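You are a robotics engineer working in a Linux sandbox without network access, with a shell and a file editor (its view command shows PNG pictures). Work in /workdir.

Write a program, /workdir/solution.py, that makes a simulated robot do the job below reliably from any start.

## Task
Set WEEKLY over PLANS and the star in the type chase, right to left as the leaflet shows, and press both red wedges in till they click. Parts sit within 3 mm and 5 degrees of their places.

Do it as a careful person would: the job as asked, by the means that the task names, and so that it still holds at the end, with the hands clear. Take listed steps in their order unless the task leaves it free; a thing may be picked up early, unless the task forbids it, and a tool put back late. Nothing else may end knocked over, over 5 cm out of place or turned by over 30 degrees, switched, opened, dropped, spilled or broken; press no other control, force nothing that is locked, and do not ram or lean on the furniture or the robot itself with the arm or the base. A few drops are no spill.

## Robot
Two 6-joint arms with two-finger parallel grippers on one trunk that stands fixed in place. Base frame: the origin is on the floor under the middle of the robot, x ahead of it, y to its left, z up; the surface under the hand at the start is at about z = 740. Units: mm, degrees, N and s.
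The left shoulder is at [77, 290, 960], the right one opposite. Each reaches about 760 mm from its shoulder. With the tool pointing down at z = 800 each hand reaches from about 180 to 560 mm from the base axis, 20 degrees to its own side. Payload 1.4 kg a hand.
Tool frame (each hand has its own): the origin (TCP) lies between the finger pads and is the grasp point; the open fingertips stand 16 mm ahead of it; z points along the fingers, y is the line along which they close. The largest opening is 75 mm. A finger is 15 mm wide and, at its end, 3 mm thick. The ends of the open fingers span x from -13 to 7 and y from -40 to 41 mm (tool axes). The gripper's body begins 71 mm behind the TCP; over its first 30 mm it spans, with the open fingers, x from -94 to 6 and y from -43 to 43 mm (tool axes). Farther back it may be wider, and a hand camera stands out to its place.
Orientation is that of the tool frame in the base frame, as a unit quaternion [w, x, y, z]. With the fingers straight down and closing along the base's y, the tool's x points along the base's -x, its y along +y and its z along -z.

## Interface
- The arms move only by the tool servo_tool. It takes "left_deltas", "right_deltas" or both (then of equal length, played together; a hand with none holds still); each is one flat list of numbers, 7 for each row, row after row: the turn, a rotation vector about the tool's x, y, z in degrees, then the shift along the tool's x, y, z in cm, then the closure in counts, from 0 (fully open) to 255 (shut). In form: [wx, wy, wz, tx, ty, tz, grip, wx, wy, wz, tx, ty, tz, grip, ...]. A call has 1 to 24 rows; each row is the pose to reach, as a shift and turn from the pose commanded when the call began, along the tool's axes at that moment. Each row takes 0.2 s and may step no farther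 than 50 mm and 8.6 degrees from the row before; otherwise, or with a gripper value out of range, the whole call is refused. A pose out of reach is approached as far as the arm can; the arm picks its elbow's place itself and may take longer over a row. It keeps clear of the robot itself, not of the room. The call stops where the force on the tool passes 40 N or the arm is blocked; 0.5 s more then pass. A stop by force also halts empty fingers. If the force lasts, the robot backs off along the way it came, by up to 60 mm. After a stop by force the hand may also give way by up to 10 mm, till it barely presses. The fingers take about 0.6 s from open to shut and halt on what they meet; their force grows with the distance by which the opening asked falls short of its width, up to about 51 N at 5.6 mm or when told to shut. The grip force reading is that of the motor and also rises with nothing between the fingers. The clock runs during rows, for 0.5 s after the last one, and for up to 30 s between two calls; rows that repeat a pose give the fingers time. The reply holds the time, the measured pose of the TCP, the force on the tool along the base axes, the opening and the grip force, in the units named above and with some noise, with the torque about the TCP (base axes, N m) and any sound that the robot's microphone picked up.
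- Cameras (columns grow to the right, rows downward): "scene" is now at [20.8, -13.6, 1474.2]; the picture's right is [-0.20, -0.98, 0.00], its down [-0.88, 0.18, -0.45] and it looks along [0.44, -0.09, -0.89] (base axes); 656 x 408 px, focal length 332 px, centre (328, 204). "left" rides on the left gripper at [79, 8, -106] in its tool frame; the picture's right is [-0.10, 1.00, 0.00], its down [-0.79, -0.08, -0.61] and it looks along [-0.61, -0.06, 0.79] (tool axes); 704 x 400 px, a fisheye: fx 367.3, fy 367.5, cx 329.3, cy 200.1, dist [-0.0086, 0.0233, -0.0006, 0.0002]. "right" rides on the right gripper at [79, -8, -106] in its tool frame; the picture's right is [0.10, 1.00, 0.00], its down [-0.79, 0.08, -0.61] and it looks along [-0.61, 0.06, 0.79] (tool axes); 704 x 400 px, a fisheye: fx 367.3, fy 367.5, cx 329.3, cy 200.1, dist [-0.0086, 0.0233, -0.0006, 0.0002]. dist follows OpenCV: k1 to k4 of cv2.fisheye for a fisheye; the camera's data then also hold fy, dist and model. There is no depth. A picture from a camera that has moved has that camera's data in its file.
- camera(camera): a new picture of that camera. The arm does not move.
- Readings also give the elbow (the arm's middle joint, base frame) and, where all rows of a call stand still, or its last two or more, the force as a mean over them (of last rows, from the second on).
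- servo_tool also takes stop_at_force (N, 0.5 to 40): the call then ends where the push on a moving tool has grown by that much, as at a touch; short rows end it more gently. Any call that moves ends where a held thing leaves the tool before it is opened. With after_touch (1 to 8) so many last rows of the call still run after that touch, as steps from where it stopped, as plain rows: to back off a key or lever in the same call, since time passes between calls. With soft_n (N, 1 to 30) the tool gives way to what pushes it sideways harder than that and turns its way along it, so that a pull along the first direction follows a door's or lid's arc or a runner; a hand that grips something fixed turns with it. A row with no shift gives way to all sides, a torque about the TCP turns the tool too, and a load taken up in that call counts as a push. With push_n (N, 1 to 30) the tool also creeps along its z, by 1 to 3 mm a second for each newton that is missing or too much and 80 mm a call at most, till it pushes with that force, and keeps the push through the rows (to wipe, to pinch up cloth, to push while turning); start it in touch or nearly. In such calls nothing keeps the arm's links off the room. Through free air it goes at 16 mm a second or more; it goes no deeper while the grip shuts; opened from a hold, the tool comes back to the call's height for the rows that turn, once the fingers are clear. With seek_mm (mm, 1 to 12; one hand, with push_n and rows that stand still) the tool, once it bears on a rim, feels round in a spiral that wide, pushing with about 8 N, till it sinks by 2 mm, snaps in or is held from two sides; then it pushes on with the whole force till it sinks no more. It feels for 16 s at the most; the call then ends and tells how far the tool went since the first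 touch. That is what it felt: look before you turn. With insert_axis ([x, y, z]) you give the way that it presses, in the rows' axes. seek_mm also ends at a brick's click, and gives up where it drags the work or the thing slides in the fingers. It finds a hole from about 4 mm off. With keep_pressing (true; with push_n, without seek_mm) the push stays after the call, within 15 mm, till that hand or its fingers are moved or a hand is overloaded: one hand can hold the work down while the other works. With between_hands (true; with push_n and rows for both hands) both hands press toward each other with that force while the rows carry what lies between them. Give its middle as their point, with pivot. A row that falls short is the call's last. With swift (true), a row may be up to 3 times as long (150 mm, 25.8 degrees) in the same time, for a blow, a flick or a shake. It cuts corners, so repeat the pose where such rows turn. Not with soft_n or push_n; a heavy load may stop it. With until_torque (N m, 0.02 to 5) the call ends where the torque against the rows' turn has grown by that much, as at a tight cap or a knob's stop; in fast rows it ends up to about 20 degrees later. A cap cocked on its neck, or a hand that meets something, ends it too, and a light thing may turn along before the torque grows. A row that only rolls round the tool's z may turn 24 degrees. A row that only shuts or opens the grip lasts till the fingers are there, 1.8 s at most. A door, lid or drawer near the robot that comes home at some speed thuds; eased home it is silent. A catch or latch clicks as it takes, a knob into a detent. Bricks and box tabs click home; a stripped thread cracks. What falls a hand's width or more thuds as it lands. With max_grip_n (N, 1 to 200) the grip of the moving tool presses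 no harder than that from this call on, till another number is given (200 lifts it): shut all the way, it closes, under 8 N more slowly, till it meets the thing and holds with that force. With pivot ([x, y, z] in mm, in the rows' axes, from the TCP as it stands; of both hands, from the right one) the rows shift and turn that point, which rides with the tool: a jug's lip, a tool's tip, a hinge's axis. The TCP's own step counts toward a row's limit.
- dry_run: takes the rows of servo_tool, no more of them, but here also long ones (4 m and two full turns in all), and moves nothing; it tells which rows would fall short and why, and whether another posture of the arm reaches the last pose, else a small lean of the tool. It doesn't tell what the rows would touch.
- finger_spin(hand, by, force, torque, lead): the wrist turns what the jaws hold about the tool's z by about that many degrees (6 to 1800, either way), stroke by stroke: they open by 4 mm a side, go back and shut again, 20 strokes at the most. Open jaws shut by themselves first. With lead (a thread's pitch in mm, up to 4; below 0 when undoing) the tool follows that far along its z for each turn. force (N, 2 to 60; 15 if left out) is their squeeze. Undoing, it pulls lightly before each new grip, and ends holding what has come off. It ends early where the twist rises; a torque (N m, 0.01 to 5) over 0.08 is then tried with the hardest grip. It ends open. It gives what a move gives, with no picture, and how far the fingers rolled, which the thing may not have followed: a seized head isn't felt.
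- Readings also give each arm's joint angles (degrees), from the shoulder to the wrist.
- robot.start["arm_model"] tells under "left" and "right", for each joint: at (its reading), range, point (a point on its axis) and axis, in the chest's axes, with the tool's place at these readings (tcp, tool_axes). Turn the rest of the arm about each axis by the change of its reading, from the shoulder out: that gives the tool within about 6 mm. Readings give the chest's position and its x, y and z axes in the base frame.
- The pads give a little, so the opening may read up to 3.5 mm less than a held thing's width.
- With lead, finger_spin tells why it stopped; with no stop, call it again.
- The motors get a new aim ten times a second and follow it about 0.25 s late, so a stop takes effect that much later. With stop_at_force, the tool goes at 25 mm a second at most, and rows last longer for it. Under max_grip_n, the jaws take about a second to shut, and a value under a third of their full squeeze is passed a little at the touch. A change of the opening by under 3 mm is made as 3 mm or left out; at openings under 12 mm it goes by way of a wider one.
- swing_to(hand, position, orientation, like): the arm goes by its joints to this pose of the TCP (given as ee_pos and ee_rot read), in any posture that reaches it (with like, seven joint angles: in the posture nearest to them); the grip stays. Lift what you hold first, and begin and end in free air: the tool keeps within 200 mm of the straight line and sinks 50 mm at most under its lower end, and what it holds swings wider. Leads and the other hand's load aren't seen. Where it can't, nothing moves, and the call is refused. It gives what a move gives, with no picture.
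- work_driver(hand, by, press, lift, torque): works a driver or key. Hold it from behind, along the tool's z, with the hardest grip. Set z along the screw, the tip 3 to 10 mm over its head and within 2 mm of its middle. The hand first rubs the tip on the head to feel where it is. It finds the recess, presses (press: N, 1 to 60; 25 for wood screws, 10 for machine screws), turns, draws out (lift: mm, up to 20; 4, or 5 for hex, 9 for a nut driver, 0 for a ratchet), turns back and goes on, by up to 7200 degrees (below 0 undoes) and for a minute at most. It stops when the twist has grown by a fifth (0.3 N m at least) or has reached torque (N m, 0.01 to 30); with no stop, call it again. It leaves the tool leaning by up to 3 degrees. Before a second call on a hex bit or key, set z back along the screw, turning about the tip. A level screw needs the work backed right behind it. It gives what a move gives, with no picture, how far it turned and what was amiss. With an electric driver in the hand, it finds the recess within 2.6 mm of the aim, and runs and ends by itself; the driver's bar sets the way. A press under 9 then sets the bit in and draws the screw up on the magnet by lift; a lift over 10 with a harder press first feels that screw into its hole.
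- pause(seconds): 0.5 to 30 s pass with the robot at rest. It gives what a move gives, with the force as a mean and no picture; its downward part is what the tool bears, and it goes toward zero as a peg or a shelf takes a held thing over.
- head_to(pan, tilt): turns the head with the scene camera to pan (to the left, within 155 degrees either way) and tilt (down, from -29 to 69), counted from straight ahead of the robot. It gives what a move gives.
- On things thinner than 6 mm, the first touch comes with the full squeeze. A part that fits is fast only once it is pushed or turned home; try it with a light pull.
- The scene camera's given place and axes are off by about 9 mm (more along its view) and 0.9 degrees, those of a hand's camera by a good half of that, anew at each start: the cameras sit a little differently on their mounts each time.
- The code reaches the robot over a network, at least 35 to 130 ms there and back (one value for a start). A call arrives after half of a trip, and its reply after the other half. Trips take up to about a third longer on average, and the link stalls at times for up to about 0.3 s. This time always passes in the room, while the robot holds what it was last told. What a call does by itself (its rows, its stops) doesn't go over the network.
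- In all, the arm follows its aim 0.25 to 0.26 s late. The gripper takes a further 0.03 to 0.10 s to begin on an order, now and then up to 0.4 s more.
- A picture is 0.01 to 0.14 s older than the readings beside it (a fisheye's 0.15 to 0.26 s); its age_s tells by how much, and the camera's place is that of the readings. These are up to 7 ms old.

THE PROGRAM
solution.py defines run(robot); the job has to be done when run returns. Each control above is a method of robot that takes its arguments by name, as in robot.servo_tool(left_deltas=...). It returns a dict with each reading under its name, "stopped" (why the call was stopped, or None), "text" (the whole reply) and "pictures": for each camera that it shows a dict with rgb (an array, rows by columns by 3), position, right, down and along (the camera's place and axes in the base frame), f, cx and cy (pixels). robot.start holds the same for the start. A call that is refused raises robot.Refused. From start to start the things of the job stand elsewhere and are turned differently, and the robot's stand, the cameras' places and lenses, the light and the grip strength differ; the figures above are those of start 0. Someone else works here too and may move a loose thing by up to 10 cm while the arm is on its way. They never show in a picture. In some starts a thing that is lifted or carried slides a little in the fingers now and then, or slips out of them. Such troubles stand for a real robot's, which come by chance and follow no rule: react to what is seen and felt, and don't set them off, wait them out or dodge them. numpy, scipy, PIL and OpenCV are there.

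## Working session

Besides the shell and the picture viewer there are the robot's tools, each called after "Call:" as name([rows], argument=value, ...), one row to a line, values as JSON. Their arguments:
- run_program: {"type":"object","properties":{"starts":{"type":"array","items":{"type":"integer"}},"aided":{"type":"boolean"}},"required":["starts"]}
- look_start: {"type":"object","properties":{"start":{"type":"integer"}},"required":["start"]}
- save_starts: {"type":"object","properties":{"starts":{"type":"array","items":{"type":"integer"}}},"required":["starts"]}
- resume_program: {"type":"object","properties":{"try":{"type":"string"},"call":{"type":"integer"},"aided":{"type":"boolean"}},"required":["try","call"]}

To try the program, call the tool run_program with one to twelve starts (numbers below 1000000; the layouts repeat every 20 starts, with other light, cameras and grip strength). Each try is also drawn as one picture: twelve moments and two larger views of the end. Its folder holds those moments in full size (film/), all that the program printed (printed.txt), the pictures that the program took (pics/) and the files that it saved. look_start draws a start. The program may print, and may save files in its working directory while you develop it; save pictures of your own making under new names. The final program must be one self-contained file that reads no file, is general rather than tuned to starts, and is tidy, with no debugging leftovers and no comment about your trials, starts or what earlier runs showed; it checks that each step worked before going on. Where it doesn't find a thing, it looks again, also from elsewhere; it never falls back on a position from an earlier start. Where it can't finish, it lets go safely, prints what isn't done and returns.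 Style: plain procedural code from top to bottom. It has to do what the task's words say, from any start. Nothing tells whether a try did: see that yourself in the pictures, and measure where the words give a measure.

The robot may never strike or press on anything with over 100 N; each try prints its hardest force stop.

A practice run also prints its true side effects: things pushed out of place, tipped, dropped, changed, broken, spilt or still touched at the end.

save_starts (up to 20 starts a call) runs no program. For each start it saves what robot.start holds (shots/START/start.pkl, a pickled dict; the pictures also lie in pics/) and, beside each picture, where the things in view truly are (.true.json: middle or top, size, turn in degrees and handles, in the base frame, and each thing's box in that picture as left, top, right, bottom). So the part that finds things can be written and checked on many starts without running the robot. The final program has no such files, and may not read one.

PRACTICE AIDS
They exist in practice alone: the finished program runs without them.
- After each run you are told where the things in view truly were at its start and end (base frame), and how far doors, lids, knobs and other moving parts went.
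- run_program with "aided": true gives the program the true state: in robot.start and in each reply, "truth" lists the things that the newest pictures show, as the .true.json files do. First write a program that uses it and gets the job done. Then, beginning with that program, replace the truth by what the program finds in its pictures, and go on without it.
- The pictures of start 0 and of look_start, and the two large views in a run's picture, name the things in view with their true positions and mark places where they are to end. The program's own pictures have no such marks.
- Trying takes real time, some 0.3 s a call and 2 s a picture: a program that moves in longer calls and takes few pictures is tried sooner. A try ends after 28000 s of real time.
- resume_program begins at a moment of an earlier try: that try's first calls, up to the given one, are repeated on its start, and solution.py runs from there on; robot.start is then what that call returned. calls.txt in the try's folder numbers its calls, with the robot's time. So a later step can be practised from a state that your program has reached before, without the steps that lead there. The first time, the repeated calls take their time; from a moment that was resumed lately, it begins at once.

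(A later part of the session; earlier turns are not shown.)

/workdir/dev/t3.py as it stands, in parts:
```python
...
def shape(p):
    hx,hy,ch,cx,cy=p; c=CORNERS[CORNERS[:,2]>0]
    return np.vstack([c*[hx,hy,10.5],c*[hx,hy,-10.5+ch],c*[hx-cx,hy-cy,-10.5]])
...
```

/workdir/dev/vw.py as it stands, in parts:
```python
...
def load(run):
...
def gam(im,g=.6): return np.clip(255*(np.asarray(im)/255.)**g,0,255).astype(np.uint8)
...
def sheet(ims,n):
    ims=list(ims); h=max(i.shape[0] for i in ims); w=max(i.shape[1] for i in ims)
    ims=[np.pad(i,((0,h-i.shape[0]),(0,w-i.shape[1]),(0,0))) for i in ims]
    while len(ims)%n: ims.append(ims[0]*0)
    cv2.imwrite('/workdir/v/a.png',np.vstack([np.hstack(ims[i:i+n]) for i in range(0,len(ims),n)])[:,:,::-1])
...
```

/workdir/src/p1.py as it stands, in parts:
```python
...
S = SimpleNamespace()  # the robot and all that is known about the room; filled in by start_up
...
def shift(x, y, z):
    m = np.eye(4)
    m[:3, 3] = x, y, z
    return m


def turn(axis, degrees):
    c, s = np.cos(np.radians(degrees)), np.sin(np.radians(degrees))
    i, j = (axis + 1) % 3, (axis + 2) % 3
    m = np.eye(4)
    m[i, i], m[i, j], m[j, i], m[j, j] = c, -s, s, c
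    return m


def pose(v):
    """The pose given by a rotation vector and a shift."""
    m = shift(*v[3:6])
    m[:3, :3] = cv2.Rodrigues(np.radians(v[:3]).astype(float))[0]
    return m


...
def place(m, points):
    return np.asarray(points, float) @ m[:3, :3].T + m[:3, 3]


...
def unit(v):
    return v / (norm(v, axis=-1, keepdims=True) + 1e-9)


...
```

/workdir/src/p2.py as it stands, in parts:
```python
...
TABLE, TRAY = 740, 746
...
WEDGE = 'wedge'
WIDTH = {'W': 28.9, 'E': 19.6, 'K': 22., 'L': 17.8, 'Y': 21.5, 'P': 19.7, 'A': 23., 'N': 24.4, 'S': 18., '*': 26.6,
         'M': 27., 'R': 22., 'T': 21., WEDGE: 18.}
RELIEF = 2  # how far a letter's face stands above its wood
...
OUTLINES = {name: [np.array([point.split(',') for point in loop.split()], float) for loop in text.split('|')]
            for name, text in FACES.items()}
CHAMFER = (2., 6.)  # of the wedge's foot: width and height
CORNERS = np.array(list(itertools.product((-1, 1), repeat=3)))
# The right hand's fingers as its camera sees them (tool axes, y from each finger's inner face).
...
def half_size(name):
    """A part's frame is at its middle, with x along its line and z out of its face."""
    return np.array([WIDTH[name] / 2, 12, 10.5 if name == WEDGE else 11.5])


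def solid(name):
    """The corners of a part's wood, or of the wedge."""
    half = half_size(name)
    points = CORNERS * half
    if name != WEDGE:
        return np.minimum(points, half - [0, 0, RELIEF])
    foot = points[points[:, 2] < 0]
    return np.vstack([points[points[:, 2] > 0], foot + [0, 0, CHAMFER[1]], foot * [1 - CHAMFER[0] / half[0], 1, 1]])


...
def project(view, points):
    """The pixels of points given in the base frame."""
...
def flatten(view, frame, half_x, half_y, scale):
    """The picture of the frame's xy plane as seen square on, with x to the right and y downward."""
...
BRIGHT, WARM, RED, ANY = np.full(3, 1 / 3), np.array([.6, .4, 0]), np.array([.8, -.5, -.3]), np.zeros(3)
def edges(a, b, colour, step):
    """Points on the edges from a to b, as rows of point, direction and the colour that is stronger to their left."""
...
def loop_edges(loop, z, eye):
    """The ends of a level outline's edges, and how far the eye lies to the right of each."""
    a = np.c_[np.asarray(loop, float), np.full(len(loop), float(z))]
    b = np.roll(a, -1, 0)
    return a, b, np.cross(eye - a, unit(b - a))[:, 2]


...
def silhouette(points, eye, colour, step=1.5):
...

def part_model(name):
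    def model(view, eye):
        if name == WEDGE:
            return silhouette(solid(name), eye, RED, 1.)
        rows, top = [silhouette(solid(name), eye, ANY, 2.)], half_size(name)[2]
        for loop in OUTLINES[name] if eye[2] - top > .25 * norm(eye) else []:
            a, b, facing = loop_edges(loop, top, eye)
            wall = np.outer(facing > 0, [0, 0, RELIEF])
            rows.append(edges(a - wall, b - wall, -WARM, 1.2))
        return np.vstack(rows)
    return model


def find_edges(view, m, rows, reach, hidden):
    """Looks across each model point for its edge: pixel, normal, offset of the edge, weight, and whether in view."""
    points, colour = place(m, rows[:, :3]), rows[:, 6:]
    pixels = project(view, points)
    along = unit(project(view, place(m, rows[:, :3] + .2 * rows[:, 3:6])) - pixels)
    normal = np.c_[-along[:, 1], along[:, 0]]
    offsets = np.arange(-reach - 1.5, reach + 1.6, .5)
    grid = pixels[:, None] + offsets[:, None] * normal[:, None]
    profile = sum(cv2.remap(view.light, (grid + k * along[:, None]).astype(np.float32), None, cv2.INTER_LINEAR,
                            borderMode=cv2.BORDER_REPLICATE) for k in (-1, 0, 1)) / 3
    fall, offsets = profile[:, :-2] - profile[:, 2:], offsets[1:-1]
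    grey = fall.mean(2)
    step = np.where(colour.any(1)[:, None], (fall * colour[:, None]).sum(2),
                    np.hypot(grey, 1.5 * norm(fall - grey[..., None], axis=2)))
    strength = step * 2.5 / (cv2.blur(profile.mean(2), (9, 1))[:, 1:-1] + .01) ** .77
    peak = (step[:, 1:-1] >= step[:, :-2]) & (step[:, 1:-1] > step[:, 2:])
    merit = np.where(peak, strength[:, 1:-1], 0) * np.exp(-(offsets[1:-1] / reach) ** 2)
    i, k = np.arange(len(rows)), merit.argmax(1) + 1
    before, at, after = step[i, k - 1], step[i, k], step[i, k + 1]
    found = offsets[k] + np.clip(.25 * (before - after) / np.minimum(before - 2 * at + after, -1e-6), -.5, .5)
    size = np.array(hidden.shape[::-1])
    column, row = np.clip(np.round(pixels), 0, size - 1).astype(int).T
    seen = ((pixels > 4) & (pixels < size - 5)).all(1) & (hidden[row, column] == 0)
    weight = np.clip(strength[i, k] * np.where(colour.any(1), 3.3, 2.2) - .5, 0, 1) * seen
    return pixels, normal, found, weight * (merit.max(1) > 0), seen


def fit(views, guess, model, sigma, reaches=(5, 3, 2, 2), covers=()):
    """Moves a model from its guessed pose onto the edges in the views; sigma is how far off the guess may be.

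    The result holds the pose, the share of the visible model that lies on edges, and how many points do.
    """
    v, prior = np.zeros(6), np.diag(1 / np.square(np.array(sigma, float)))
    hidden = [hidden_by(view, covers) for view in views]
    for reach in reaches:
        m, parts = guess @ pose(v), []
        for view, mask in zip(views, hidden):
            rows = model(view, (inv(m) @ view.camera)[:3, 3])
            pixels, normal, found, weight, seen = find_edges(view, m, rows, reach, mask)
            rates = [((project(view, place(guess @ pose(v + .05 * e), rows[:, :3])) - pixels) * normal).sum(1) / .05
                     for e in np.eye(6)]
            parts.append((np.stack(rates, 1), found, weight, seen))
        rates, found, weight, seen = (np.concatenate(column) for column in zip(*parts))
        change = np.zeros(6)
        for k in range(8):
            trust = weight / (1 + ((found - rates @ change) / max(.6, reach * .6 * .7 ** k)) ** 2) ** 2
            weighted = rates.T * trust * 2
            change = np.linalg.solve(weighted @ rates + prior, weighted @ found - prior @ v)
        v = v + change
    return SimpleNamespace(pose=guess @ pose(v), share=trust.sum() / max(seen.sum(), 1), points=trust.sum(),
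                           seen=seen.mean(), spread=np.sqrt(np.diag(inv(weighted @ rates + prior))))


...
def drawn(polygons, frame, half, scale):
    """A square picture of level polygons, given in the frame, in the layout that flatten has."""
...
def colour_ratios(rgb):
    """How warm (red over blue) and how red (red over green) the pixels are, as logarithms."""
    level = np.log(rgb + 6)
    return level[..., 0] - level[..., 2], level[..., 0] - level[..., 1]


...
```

View /workdir/v/a.png

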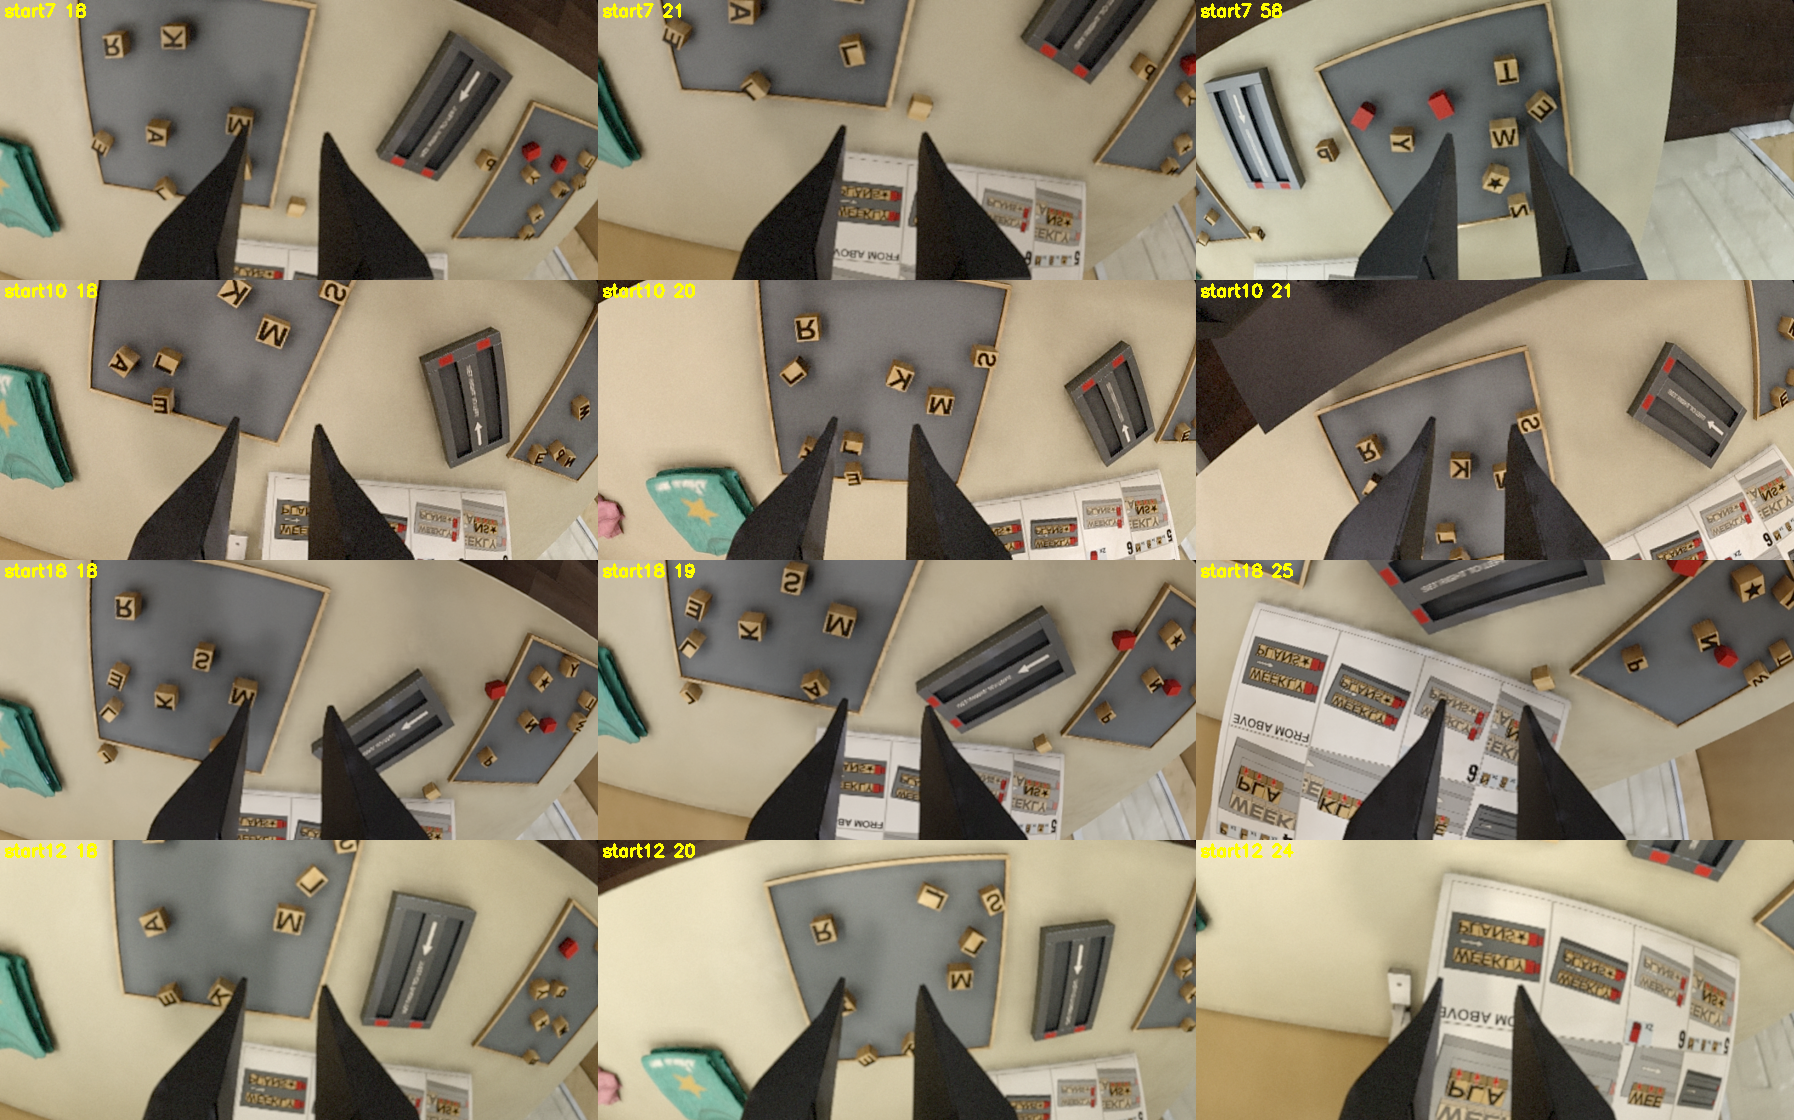

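```bash
cd /workdir/dev; export OMP_NUM_THREADS=1 OPENBLAS_NUM_THREADS=1; cat > t1.py <<'E'
from vw import *
ims=[]
for run in ('009_start7','009_start10','009_start18','009_start12'):
    V=load(run); n=0
    for i in range(18,len(V)):
        v=V[i]; e=getattr(v,'extra',None)
        if isinstance(e,tuple) and e[1]=='wedge':
            c=project(v,np.array(e[2])).astype(int); x,y=c
            rgb=cv2.getRectSubPix(v.rgb,(90,90),(float(x),float(y)))
            l=((rgb+4)/120)**2.2
            l=cv2.GaussianBlur(l,(0,0),.6)
            f=(l[...,0]-l[...,1])/(l[...,0]+l[...,1]+.003)
            a=cv2.resize(gam(rgb),None,fx=2.3,fy=2.3,interpolation=cv2.INTER_CUBIC)
            b=cv2.resize(np.clip(f*255,0,255),None,fx=2.3,fy=2.3,interpolation=cv2.INTER_CUBIC).clip(0,255).astype(np.uint8)
            cv2.putText(a,f'{run[9:]} {i}',(4,16),0,.55,(255,255,0),2)
            ims.append(np.hstack([a,np.dstack([b]*3)]))
print(len(ims))
sheet(ims,4)
E
python3 t1.py
```

```text
24
```

View /workdir/v/a.png

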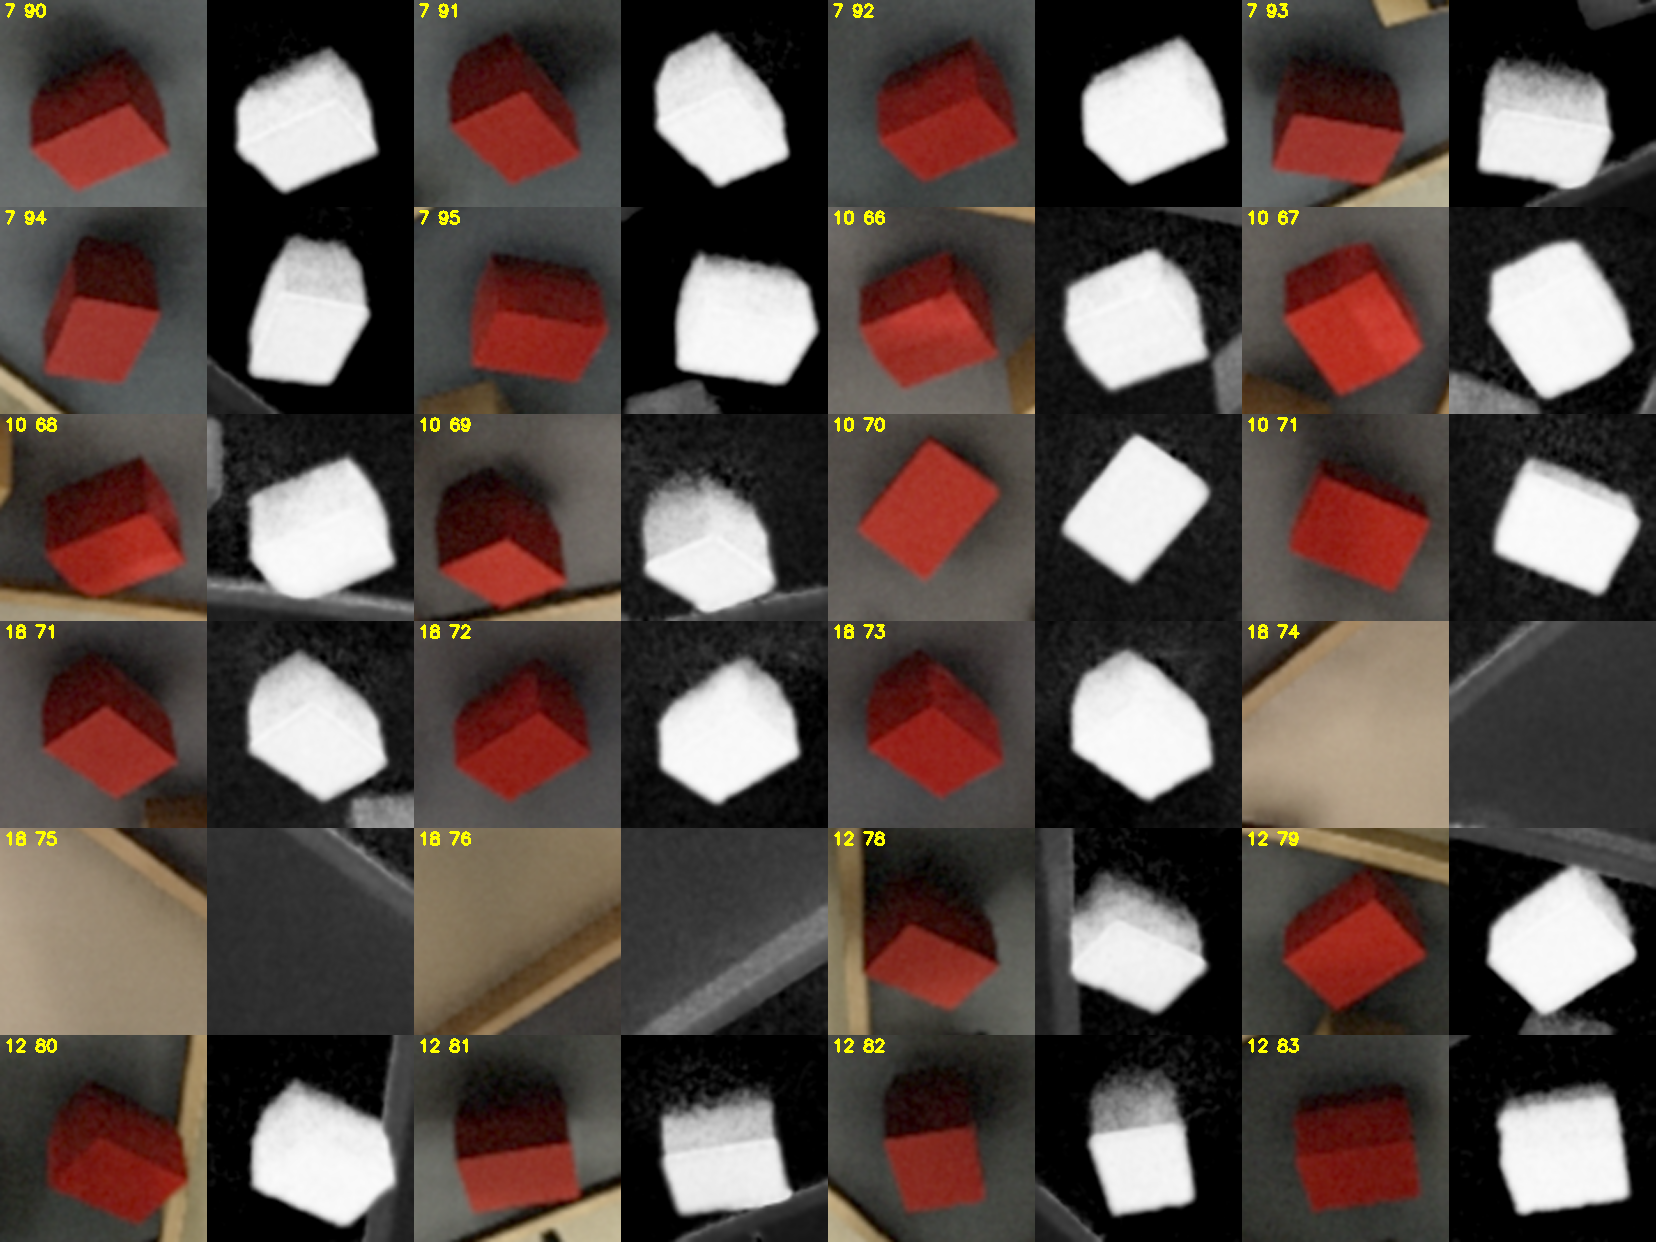

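```bash
cd /workdir/dev; export OMP_NUM_THREADS=1 OPENBLAS_NUM_THREADS=1; cat > t1.py <<'E'
from vw import *
from scipy.ndimage import maximum_filter
def disc(d): return cv2.getStructuringElement(cv2.MORPH_ELLIPSE,(d,d))
ims=[]
for run,I in (('009_start7',(18,21,58)),('009_start10',(18,20,21)),('009_start18',(18,19,25)),('009_start12',(18,20,24))):
    V=load(run)
    for i in I:
        v=V[i]; eye=v.camera[:3,3]; reach=round(1.15*(eye[2]-TABLE))
        frame=shift(eye[0],eye[1],TABLE+17); t=time.time()
        rgb,seen=flatten(v,frame,reach,reach,.7)
        warm,red=colour_ratios(cv2.GaussianBlur(rgb,(0,0),.7)); w0,r0=colour_ratios(S.arms[v.hand].table)
        warm-=w0; red-=r0
        wedge=(red>.6)&seen; wood=(warm>.15)&~wedge&seen
        m=cv2.morphologyEx(wood.astype(np.uint8),cv2.MORPH_CLOSE,disc(7))
        d=cv2.GaussianBlur(cv2.distanceTransform(m,cv2.DIST_L2,3)/.7,(0,0),1)
        pk=(d==maximum_filter(d,15))&(d>6.5)
        d2=cv2.GaussianBlur(cv2.distanceTransform(wedge.astype(np.uint8),cv2.DIST_L2,3)/.7,(0,0),1)
        pk2=(d2==maximum_filter(d2,15))&(d2>5.5)
        im=gam(rgb)*seen[...,None]; im[m>0]=im[m>0]*.5+[0,100,0]
        im=np.ascontiguousarray(im.astype(np.uint8))
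        for y,x in zip(*np.nonzero(pk)): cv2.putText(im,'%d'%d[y,x],(int(x)-4,int(y)+4),0,.4,(255,0,255),1)
        for y,x in zip(*np.nonzero(pk2)): cv2.putText(im,'%d'%d2[y,x],(int(x)-4,int(y)+4),0,.4,(0,255,255),1)
        ys,xs=np.nonzero(seen); ims.append(im[ys.min():ys.max(),xs.min():xs.max()]); print(round(time.time()-t,2),end=' ')
sheet(ims,4)
E
python3 t1.py
```

```text
0.04 0.02 0.02 0.05 0.03 0.03 0.06 0.02 0.02 0.04 0.03 0.01 
```

View /workdir/v/a.png

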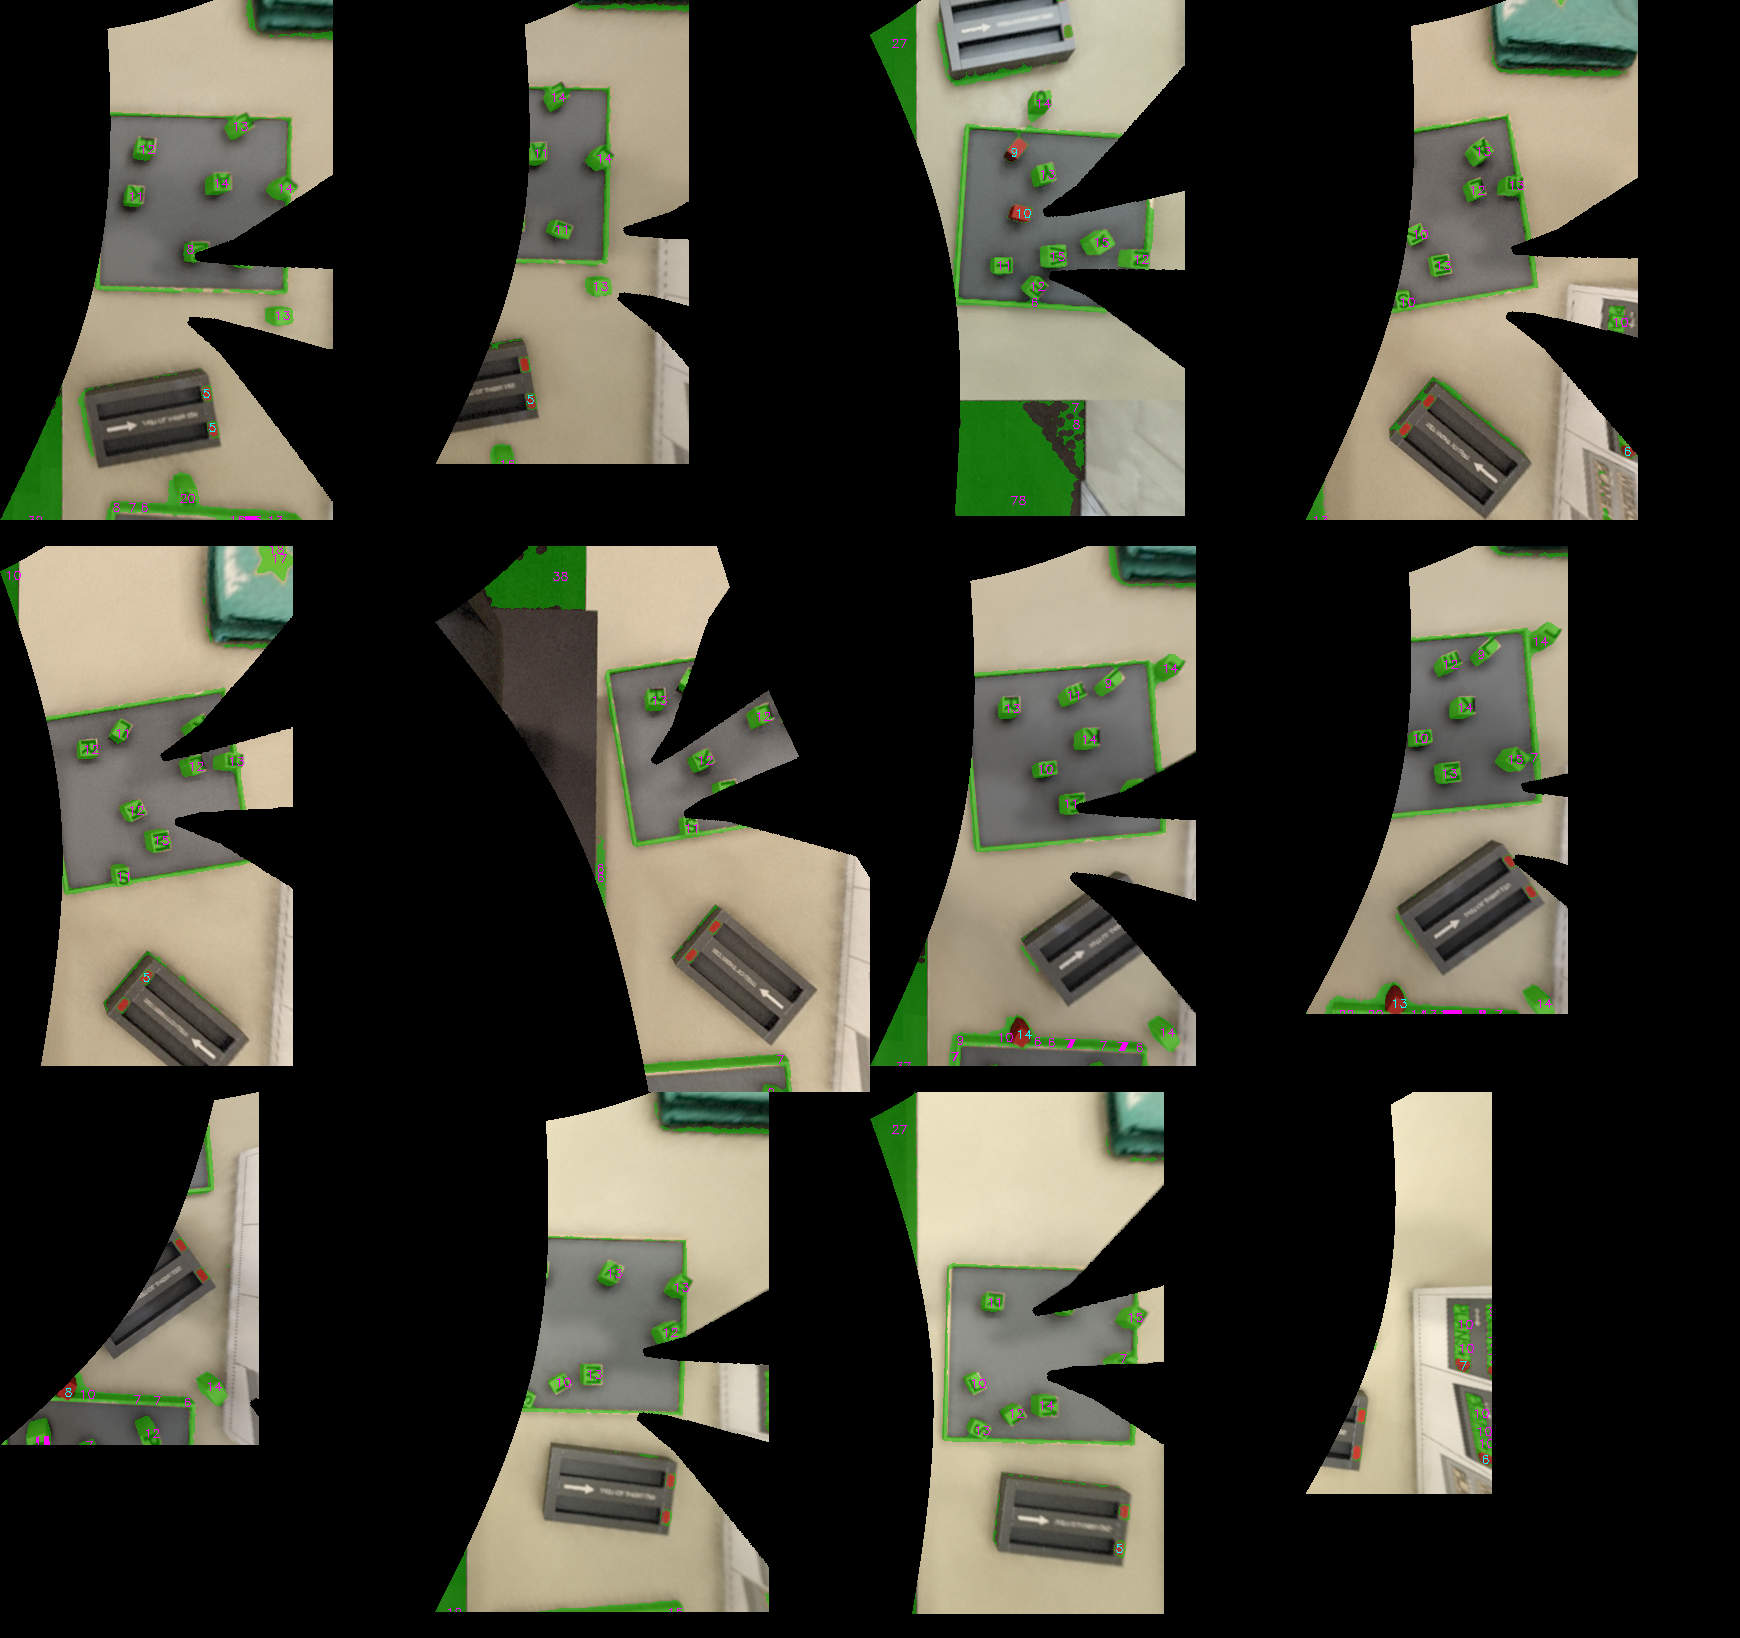

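```bash
cd /workdir/src; python3 - <<'E'
s=open('p2.py').read()
s=s.replace("CHAMFER = (2., 6.)  # of the wedge's foot: width and height\n","TAPER = np.array([3.4, 1.1, 8.6])  # of the wedge's foot: by how much it narrows along x and y, and its height\n")
s=s.replace("""    return np.vstack([points[points[:, 2] > 0], foot + [0, 0, CHAMFER[1]], foot * [1 - CHAMFER[0] / half[0], 1, 1]])""",
"""    return np.vstack([points[points[:, 2] > 0], foot + TAPER * [0, 0, 1], foot - np.sign(foot) * TAPER * [1, 1, 0]])""")
a=s.index("def part_model(name):"); b=s.index("def find_edges(")
s=s[:a]+'''def part_model(name, up=(0, 0, 1)):
    """The edges of a part whose side with the normal up is uppermost."""
    points, top = solid(name), half_size(name)[2]
    axis = np.abs(up).argmax()
    up = np.eye(3)[axis] * np.sign(up[axis])
    roof = points[points @ up > (points @ up).max() - .1]
    across = np.roll(up, 1)
    roof = roof[np.arctan2((roof - roof.mean(0)) @ np.cross(up, across), (roof - roof.mean(0)) @ across).argsort()]

    def model(view, eye):
        rows = [silhouette(points, eye, RED, 1.5) if name == WEDGE else silhouette(points, eye, ANY, 2.)]
        if name == WEDGE or up[2] < 1:
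            a, b = roof, np.roll(roof, -1, 0)
            near = np.cross(eye - a, unit(b - a)) @ up > .2 * norm(eye)
            rows.append(edges(a[near], b[near], BRIGHT, 1.5))
        for loop in OUTLINES[name] if name != WEDGE and eye[2] - top > .25 * norm(eye) else []:
            a, b, facing = loop_edges(loop, top, eye)
            wall = np.outer(facing > 0, [0, 0, RELIEF])
            rows.append(edges(a - wall, b - wall, -WARM, 1.2))
        return np.vstack(rows)
    return model


'''+s[b:]
s=s.replace("""    return SimpleNamespace(pose=guess @ pose(v), share=trust.sum() / max(seen.sum(), 1), points=trust.sum(),
                           seen=seen.mean(), spread""","""    return SimpleNamespace(pose=guess @ pose(v), share=trust.sum() / max(seen.sum(), 1), points=trust.sum(),
                           seen=seen.mean(), spread""")
open('p2.py','w').write(s)
E
cat > p4.py <<'E'
# ---------------------------------------------------------------- finding the parts

STAMPS = {name: -drawn(loops, np.eye(4), 15, 1.25)[5:-5, 19 - int(WIDTH[name] * .62):20 + int(WIDTH[name] * .62)]
          for name, loops in OUTLINES.items()}
QUARTERS = [turn(0, 0), turn(0, 90), turn(0, -90), turn(1, 90), turn(1, -90), turn(0, 180)]  # each side uppermost


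def well_seen(view, points, margin=19):
    """Whether a part at each of the points would be seen whole, and steeply enough to be read."""
    pixels, sight = project(view, points), view.camera[:3, 3] - points
    column, row = np.clip(np.round(pixels), 0, np.array(view.hidden.shape[::-1]) - 1).astype(int).T
    if not hasattr(view, 'room'):
        view.room = cv2.distanceTransform(np.pad(1 - view.hidden[1:-1, 1:-1], 1), cv2.DIST_L2, 3)
    distance = norm(sight, axis=1)
    return ((view.room[row, column] * distance / view.lens['f'] > margin) & (sight[:, 2] > .62 * distance)
            & (distance < 430))


def blobs(view):
    """The places where something has the size and colour of a part, and whether it is red."""
    scale, eye = .7, view.camera[:3, 3]
    frame, reach = shift(eye[0], eye[1], TABLE + 17), round(.13 * (eye[2] - TABLE)) * 10
    rgb, seen = flatten(view, frame, reach, reach, scale)
    warm, red = np.subtract(colour_ratios(cv2.GaussianBlur(rgb, (0, 0), .7)),
                            np.reshape(colour_ratios(S.arms[view.hand].table), (2, 1, 1)))
    wood = cv2.morphologyEx(np.uint8((warm > .13) & (red < .6) & seen), cv2.MORPH_CLOSE,
                            cv2.getStructuringElement(cv2.MORPH_ELLIPSE, (7, 7)))
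    found = []
    for is_red, mask, least in (True, np.uint8((red > .6) & seen), 6.6), (False, wood, 8):
        depth = cv2.GaussianBlur(cv2.distanceTransform(mask, cv2.DIST_L2, 3) / scale, (0, 0), 1.5)
        peaks = (depth == cv2.dilate(depth, np.ones((15, 15)))) & (depth > least) & (depth < 21)
        for row, column in sorted(np.argwhere(peaks), key=lambda peak: -depth[tuple(peak)]):
            point = place(frame, [column / scale - reach, row / scale - reach, 0])
            if all(norm(point - other) > 15 for other, _ in found):
                found.append((point, is_red))
    return found


def read_face(view, centre):
    """Matches the letters' faces with the picture around a point: (match, name, pose of the face), best first."""
    frame = shift(*centre)
    rgb, _ = flatten(view, frame, 36, 36, 1.25)
    patch = np.log(np.maximum(rgb[..., 0] - .6 * rgb[..., 2], 0) + 8)
    found = []
    for yaw in range(0, 360, 10):
        turned = cv2.warpAffine(patch, cv2.getRotationMatrix2D((45, 45), yaw, 1), (91, 91))[16:-16, 16:-16]
        for name, stamp in STAMPS.items():
            match = cv2.matchTemplate(turned, stamp, cv2.TM_CCOEFF_NORMED)
            _, best, _, at = cv2.minMaxLoc(match)
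            found.append((best, name, yaw, (np.array(at) - (np.array(match.shape[::-1]) - 1) / 2) / 1.25))
    chosen = []
    for best, name, yaw, at in sorted(found, key=lambda f: -f[0])[:30]:
        m = frame @ turn(2, yaw) @ shift(*at, 0)
        if all(name != other or m[:2, 0] @ o[:2, 0] < .85 for _, other, o in chosen):
            chosen.append((best, name, m))
    return chosen


def slide_to(view, m, z):
    """The pose moved along the line of sight to that height."""
    sight = view.camera[:3, 3] - m[:3, 3]
    return shift(*sight * (z - m[2, 3]) / sight[2]) @ m


def height(name, m):
    """How far a part that is turned as in m reaches below its middle."""
    return abs(m[2, :3]) @ half_size(name)


def fit_part(view, name, guess, sigma=(.5, .5, 8, 4, 4, 1), reaches=(4, 3, 2, 2), covers=()):
    """Fits a part; sigma goes by the base's axes: tilt, tilt, turn, x, y and z."""
    upright = shift(*guess[:3, 3])
    turned, model = inv(upright) @ guess, part_model(name, guess[2, :3])

    def turned_model(_, eye):
        rows = model(view, place(inv(turned), eye))
        return np.c_[place(turned, rows[:, :3]), place(turned, rows[:, 3:6]), rows[:, 6:]]

    found = fit([view], upright, turned_model, sigma, reaches, covers)
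    found.name, found.pose = name, found.pose @ turned
    return found
E
cat > ../dev/t2.py <<'E'
from vw import *
from collections import Counter
run=sys.argv[1]; V=load(run); T,S.chase=pickle.load(open(f'/workdir/runs/{run}/truth.pkl','rb'))
T=[t for t in T if t['name'] in WIDTH]; rows=[]; t0=time.time()
for i in range(18,len(V)):
    v=V[i]; B=[(p,r) for p,r in blobs(v) if well_seen(v,p[None],14)[0]]
    for t in T:
        c=np.array(t['centre'],float)
        if well_seen(v,c[None])[0] and not any(norm(p[:2]-c[:2])<16 for p,_ in B): print('miss',i,t['name'],c)
    for p,red in B:
        if red: continue
        t=min(T,key=lambda t:norm(p[:2]-t['centre'][:2])); d=norm(p[:2]-t['centre'][:2])
        R=read_face(v,[p[0],p[1],766.]); F=[]
        for b,n,m in R[:4]:
            if b<R[0][0]-.15: continue
            g=slide_to(v,m,t['foot_top_z'][1] if d<16 else 766)@shift(0,0,-11.5)
            f=fit_part(v,n,g); f.ncc=b; F.append(f)
        f=max(F,key=lambda f:f.share+f.ncc)
        yaw=(np.degrees(np.arctan2(f.pose[1,0],f.pose[0,0]))-t['yaw']+180)%360-180
        if f.name=='N': yaw=(yaw+90)%180-90
        kind='none' if d>16 else 'tipped' if t['tilt'] else 'ok' if f.name==t['name'] and abs(yaw)<10 else 'wrong'
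        rows.append((kind,i,t['name'],f.name,f.ncc,f.share,yaw,norm(f.pose[:2,3]-t['centre'][:2]),norm(v.camera[:3,3]-p)))
print(run,Counter(r[0] for r in rows),'time/view',(time.time()-t0)/(len(V)-18))
for k in ('ok','none','tipped'):
    a=np.array([r[4:8] for r in rows if r[0]==k])
    if len(a): print(k,'ncc',np.percentile(a[:,0],[0,5,50,95,100]),'share',np.percentile(a[:,1],[0,5,50,95,100]),'sum',np.percentile(a[:,0]+a[:,1],[0,5,50,95,100]), np.percentile(abs(a[:,2]),95),np.percentile(a[:,3],95))
for r in rows:
    if r[0]=='wrong': print(r[:4],np.array(r[4:]))
E
cd ../dev; export OMP_NUM_THREADS=1 OPENBLAS_NUM_THREADS=1; (python3 t2.py 009_start7; python3 t2.py 009_start10) > /tmp/a 2>&1 & (python3 t2.py 009_start18; python3 t2.py 009_start12) > /tmp/b 2>&1; wait; cat /tmp/a /tmp/b
```

```text
miss 18 E [ 497. -468.  758.]
miss 28 P [424.  55. 752.]
miss 32 P [424.  55. 752.]
miss 34 P [424.  55. 752.]
miss 36 P [424.  55. 752.]
miss 50 Y [426. 163. 758.]
miss 75 P [424.  55. 752.]
miss 95 P [424.  55. 752.]
009_start7 Counter({'ok': 81, 'none': 77, 'tipped': 19}) time/view 0.21674220989911985
ok ncc [0.65 0.73 0.84 0.9  0.91] share [0.41 0.5  0.64 0.74 0.84] sum [1.2  1.3  1.47 1.63 1.74] 1.3051222353815888 6.8863353095745845
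none ncc [0.47 0.48 0.56 0.64 0.9 ] share [0.   0.02 0.22 0.3  0.63] sum [0.5  0.56 0.75 0.91 1.53] 172.4240830207501 324.248626585619
tipped ncc [0.58 0.58 0.63 0.67 0.69] share [0.16 0.17 0.21 0.27 0.31] sum [0.77 0.79 0.84 0.93 0.96] 179.62874992158845 16.162336038133787
miss 48 Y [204. 317. 758.]
miss 66 T [249. 339. 758.]
miss 68 Y [204. 317. 758.]
miss 70 N [418. 261. 758.]
miss 71 Y [204. 317. 758.]
009_start10 Counter({'none': 155, 'ok': 47, 'wrong': 1}) time/view 0.3484026149467186
ok ncc [0.6  0.7  0.84 0.91 0.94] share [0.46 0.49 0.61 0.72 0.75] sum [1.18 1.27 1.47 1.62 1.66] 1.3448561928087936 4.759361671898186
none ncc [0.47 0.5  0.57 0.79 0.85] share [0.02 0.07 0.26 0.44 0.53] sum [0.56 0.62 0.82 1.17 1.38] 177.63553644914214 333.348059936505
('wrong', 48, 'E', 'L') [  0.68   0.63   0.51   2.64 428.99]
miss 24 Y [303. 165. 758.]
miss 28 E [592.  54. 750.]
miss 50 E [592.  54. 750.]
miss 74 wedge [379.  48. 750.]
miss 75 wedge [379.  48. 750.]
009_start18 Counter({'ok': 78, 'none': 52, 'tipped': 18, 'wrong': 2}) time/view 0.23643155825340142
ok ncc [0.65 0.74 0.84 0.9  0.92] share [0.43 0.46 0.6  0.75 0.81] sum [1.22 1.26 1.46 1.58 1.69] 1.988403715025196 5.61870941152519
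none ncc [0.51 0.52 0.58 0.64 0.68] share [0.   0.   0.16 0.26 0.29] sum [0.52 0.57 0.74 0.9  0.95] 164.93354115905234 380.39804204581066
tipped ncc [0.59 0.61 0.66 0.68 0.7 ] share [0.18 0.18 0.21 0.32 0.34] sum [0.84 0.85 0.88 0.97 0.98] 179.98244321253594 23.670545326133055
('wrong', 37, 'Y', 'L') [  0.55   0.24 -46.42   9.91 400.5 ]
('wrong', 76, 'wedge', 'T') [   0.54    0.13 -115.92    6.14  180.53]
009_start12 Counter({'none': 146, 'ok': 51}) time/view 0.28057320551438764
ok ncc [0.71 0.74 0.83 0.89 0.93] share [0.44 0.47 0.59 0.71 0.74] sum [1.17 1.27 1.42 1.54 1.59] 1.1928063716745214 4.528377275304601
none ncc [0.46 0.53 0.58 0.67 0.73] share [0.   0.03 0.22 0.33 0.38] sum [0.5  0.6  0.79 0.95 1.11] 164.0704517726988 336.8611966211222
```

```bash
cd /workdir/dev; export OMP_NUM_THREADS=1 OPENBLAS_NUM_THREADS=1; python3 - <<'E'
s=open('t2.py').read()
s=s.replace("        rows.append((kind","        if kind=='none' and f.ncc+f.share>1.05: print('FP',i,f.name,np.array([f.ncc,f.share]),f.pose[:3,3].round())\n        rows.append((kind")
s=s.replace("print('miss',i,t['name'],c)","print('miss',i,t['name'],c,[round(norm(p[:2]-c[:2])) for p,_ in blobs(v) if norm(p[:2]-c[:2])<40],(v.camera[:3,3]-c).round())")
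open('t2.py','w').write(s)
E
(python3 t2.py 009_start7; python3 t2.py 009_start10) > /tmp/a 2>&1 & (python3 t2.py 009_start18; python3 t2.py 009_start12) > /tmp/b 2>&1; wait; cat /tmp/a /tmp/b | grep -E "^(FP|miss|009)"
```

```text
miss 18 E [ 497. -468.  758.] [6] [-236.  188.  306.]
miss 28 P [424.  55. 752.] [] [ -41. -267.  234.]
miss 32 P [424.  55. 752.] [] [ -42. -242.  234.]
miss 34 P [424.  55. 752.] [] [ -33. -280.  234.]
miss 36 P [424.  55. 752.] [] [ -31. -245.  236.]
miss 50 Y [426. 163. 758.] [15] [ -19. -281.  230.]
miss 75 P [424.  55. 752.] [20] [-197.   73.  280.]
FP 75 P [0.9  0.63] [419.  55. 754.]
miss 95 P [424.  55. 752.] [] [-103.  -50.  133.]
009_start7 Counter({'ok': 81, 'none': 77, 'tipped': 19}) time/view 0.22347407768934202
miss 48 Y [204. 317. 758.] [24] [-43. -45. 325.]
FP 53 S [0.71 0.4 ] [594. 105. 755.]
FP 53 S [0.72 0.39] [594. 105. 755.]
FP 55 * [0.84 0.51] [593. 132. 754.]
FP 55 S [0.77 0.43] [591. 110. 755.]
FP 55 K [0.76 0.31] [628.  81. 755.]
FP 57 * [0.85 0.49] [592. 134. 754.]
FP 57 S [0.79 0.47] [591. 113. 755.]
FP 59 S [0.8  0.48] [591. 114. 754.]
FP 59 * [0.85 0.53] [592. 135. 754.]
FP 61 S [0.82 0.52] [590. 115. 754.]
FP 61 K [0.79 0.27] [625.  91. 755.]
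FP 64 N [0.81 0.4 ] [592. 108. 754.]
FP 64 * [0.81 0.35] [593. 151. 755.]
FP 64 A [0.73 0.41] [572.  82. 754.]
miss 66 T [249. 339. 758.] [16] [  9. 159. 129.]
miss 68 Y [204. 317. 758.] [9] [125. -91. 126.]
miss 70 N [418. 261. 758.] [33] [-227.  -45.  185.]
miss 71 Y [204. 317. 758.] [] [ -38. -170.  174.]
009_start10 Counter({'none': 155, 'ok': 47, 'wrong': 1}) time/view 0.35769629919970475
miss 24 Y [303. 165. 758.] [] [ -22. -285.  272.]
miss 28 E [592.  54. 750.] [8] [-197. -223.  236.]
miss 50 E [592.  54. 750.] [6] [-200.  220.  237.]
miss 74 wedge [379.  48. 750.] [] [ 87. 113. 130.]
miss 75 wedge [379.  48. 750.] [] [-109.   87.  130.]
009_start18 Counter({'ok': 78, 'none': 52, 'tipped': 18, 'wrong': 2}) time/view 0.24516173944634906
FP 69 A [0.71 0.34] [629.  35. 755.]
FP 72 A [0.73 0.35] [629.  37. 755.]
FP 75 A [0.73 0.37] [629.  38. 754.]
FP 76 A [0.72 0.38] [628.  39. 755.]
009_start12 Counter({'none': 146, 'ok': 51}) time/view 0.28620827198028564
```

```bash
cd /workdir/dev; export OMP_NUM_THREADS=1 OPENBLAS_NUM_THREADS=1; cat > t1.py <<'E'
from vw import *
CELL=4
MAP_X,MAP_Y=np.arange(140,741,CELL),np.arange(-600,601,CELL)
def map_floor(view):
    cover=SimpleNamespace(**vars(view)); cover.hidden=view.hidden.copy()
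    px=project(view,place(S.chase,CORNERS*[94,57,12]-[0,0,10]))
    cv2.fillConvexPoly(cover.hidden,cv2.convexHull(px.astype(np.int32)),1)
    cover.rgb=cv2.GaussianBlur(view.rgb,(0,0),1.3)
    rgb,seen=flatten(cover,shift(440,0,TABLE+1),300,600,1/CELL)
    eye=view.camera[:3,3]
    seen&=np.hypot(MAP_X-eye[0],MAP_Y[:,None]-eye[1])<1.7*(eye[2]-TABLE)
    seen=cv2.erode(np.uint8(seen),np.ones((3,3)))>0
    warm,red=np.subtract(colour_ratios(rgb),np.reshape(colour_ratios(S.arms[view.hand].table),(2,1,1)))
    level=np.log(rgb.mean(2)+6); even=cv2.morphologyEx(level,cv2.MORPH_GRADIENT,np.ones((3,3)))<.14
    table=seen&even&(abs(warm)<.09)&(abs(red)<.06)
    if table.sum()<150: return
    level-=np.median(level[table])
    return table&(level>-.45), seen&even&(warm<-.2)&(abs(red-.3*warm)<.1)&(level<-.5)&(level>-1.5), seen&(warm<-.13)&(abs(red-.3*warm)<.08)&(level>-.25)
ims=[]
for run in ('009_start7','009_start10','009_start18','009_start12'):
    V=load(run); T,S.chase=pickle.load(open(f'/workdir/runs/{run}/truth.pkl','rb')); acc=0
    for i in range(2,len(V)):
        if not hasattr(V[i],'hand'): continue
        r=map_floor(V[i])
        if r: acc=acc+np.dstack(r).astype(int)
    im=np.clip(acc*25+(acc>0)*100,0,255).astype(np.uint8)
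    im=cv2.resize(im,None,fx=3,fy=3,interpolation=0)
    for t in T: cv2.putText(im,t['name'][0],(int((t['centre'][0]-140)*.75)-4,int((t['centre'][1]+600)*.75)+4),0,.4,(255,255,255),1)
    ims.append(im)
sheet(ims,4)
E
python3 t1.py
```

```text
(no output)
```

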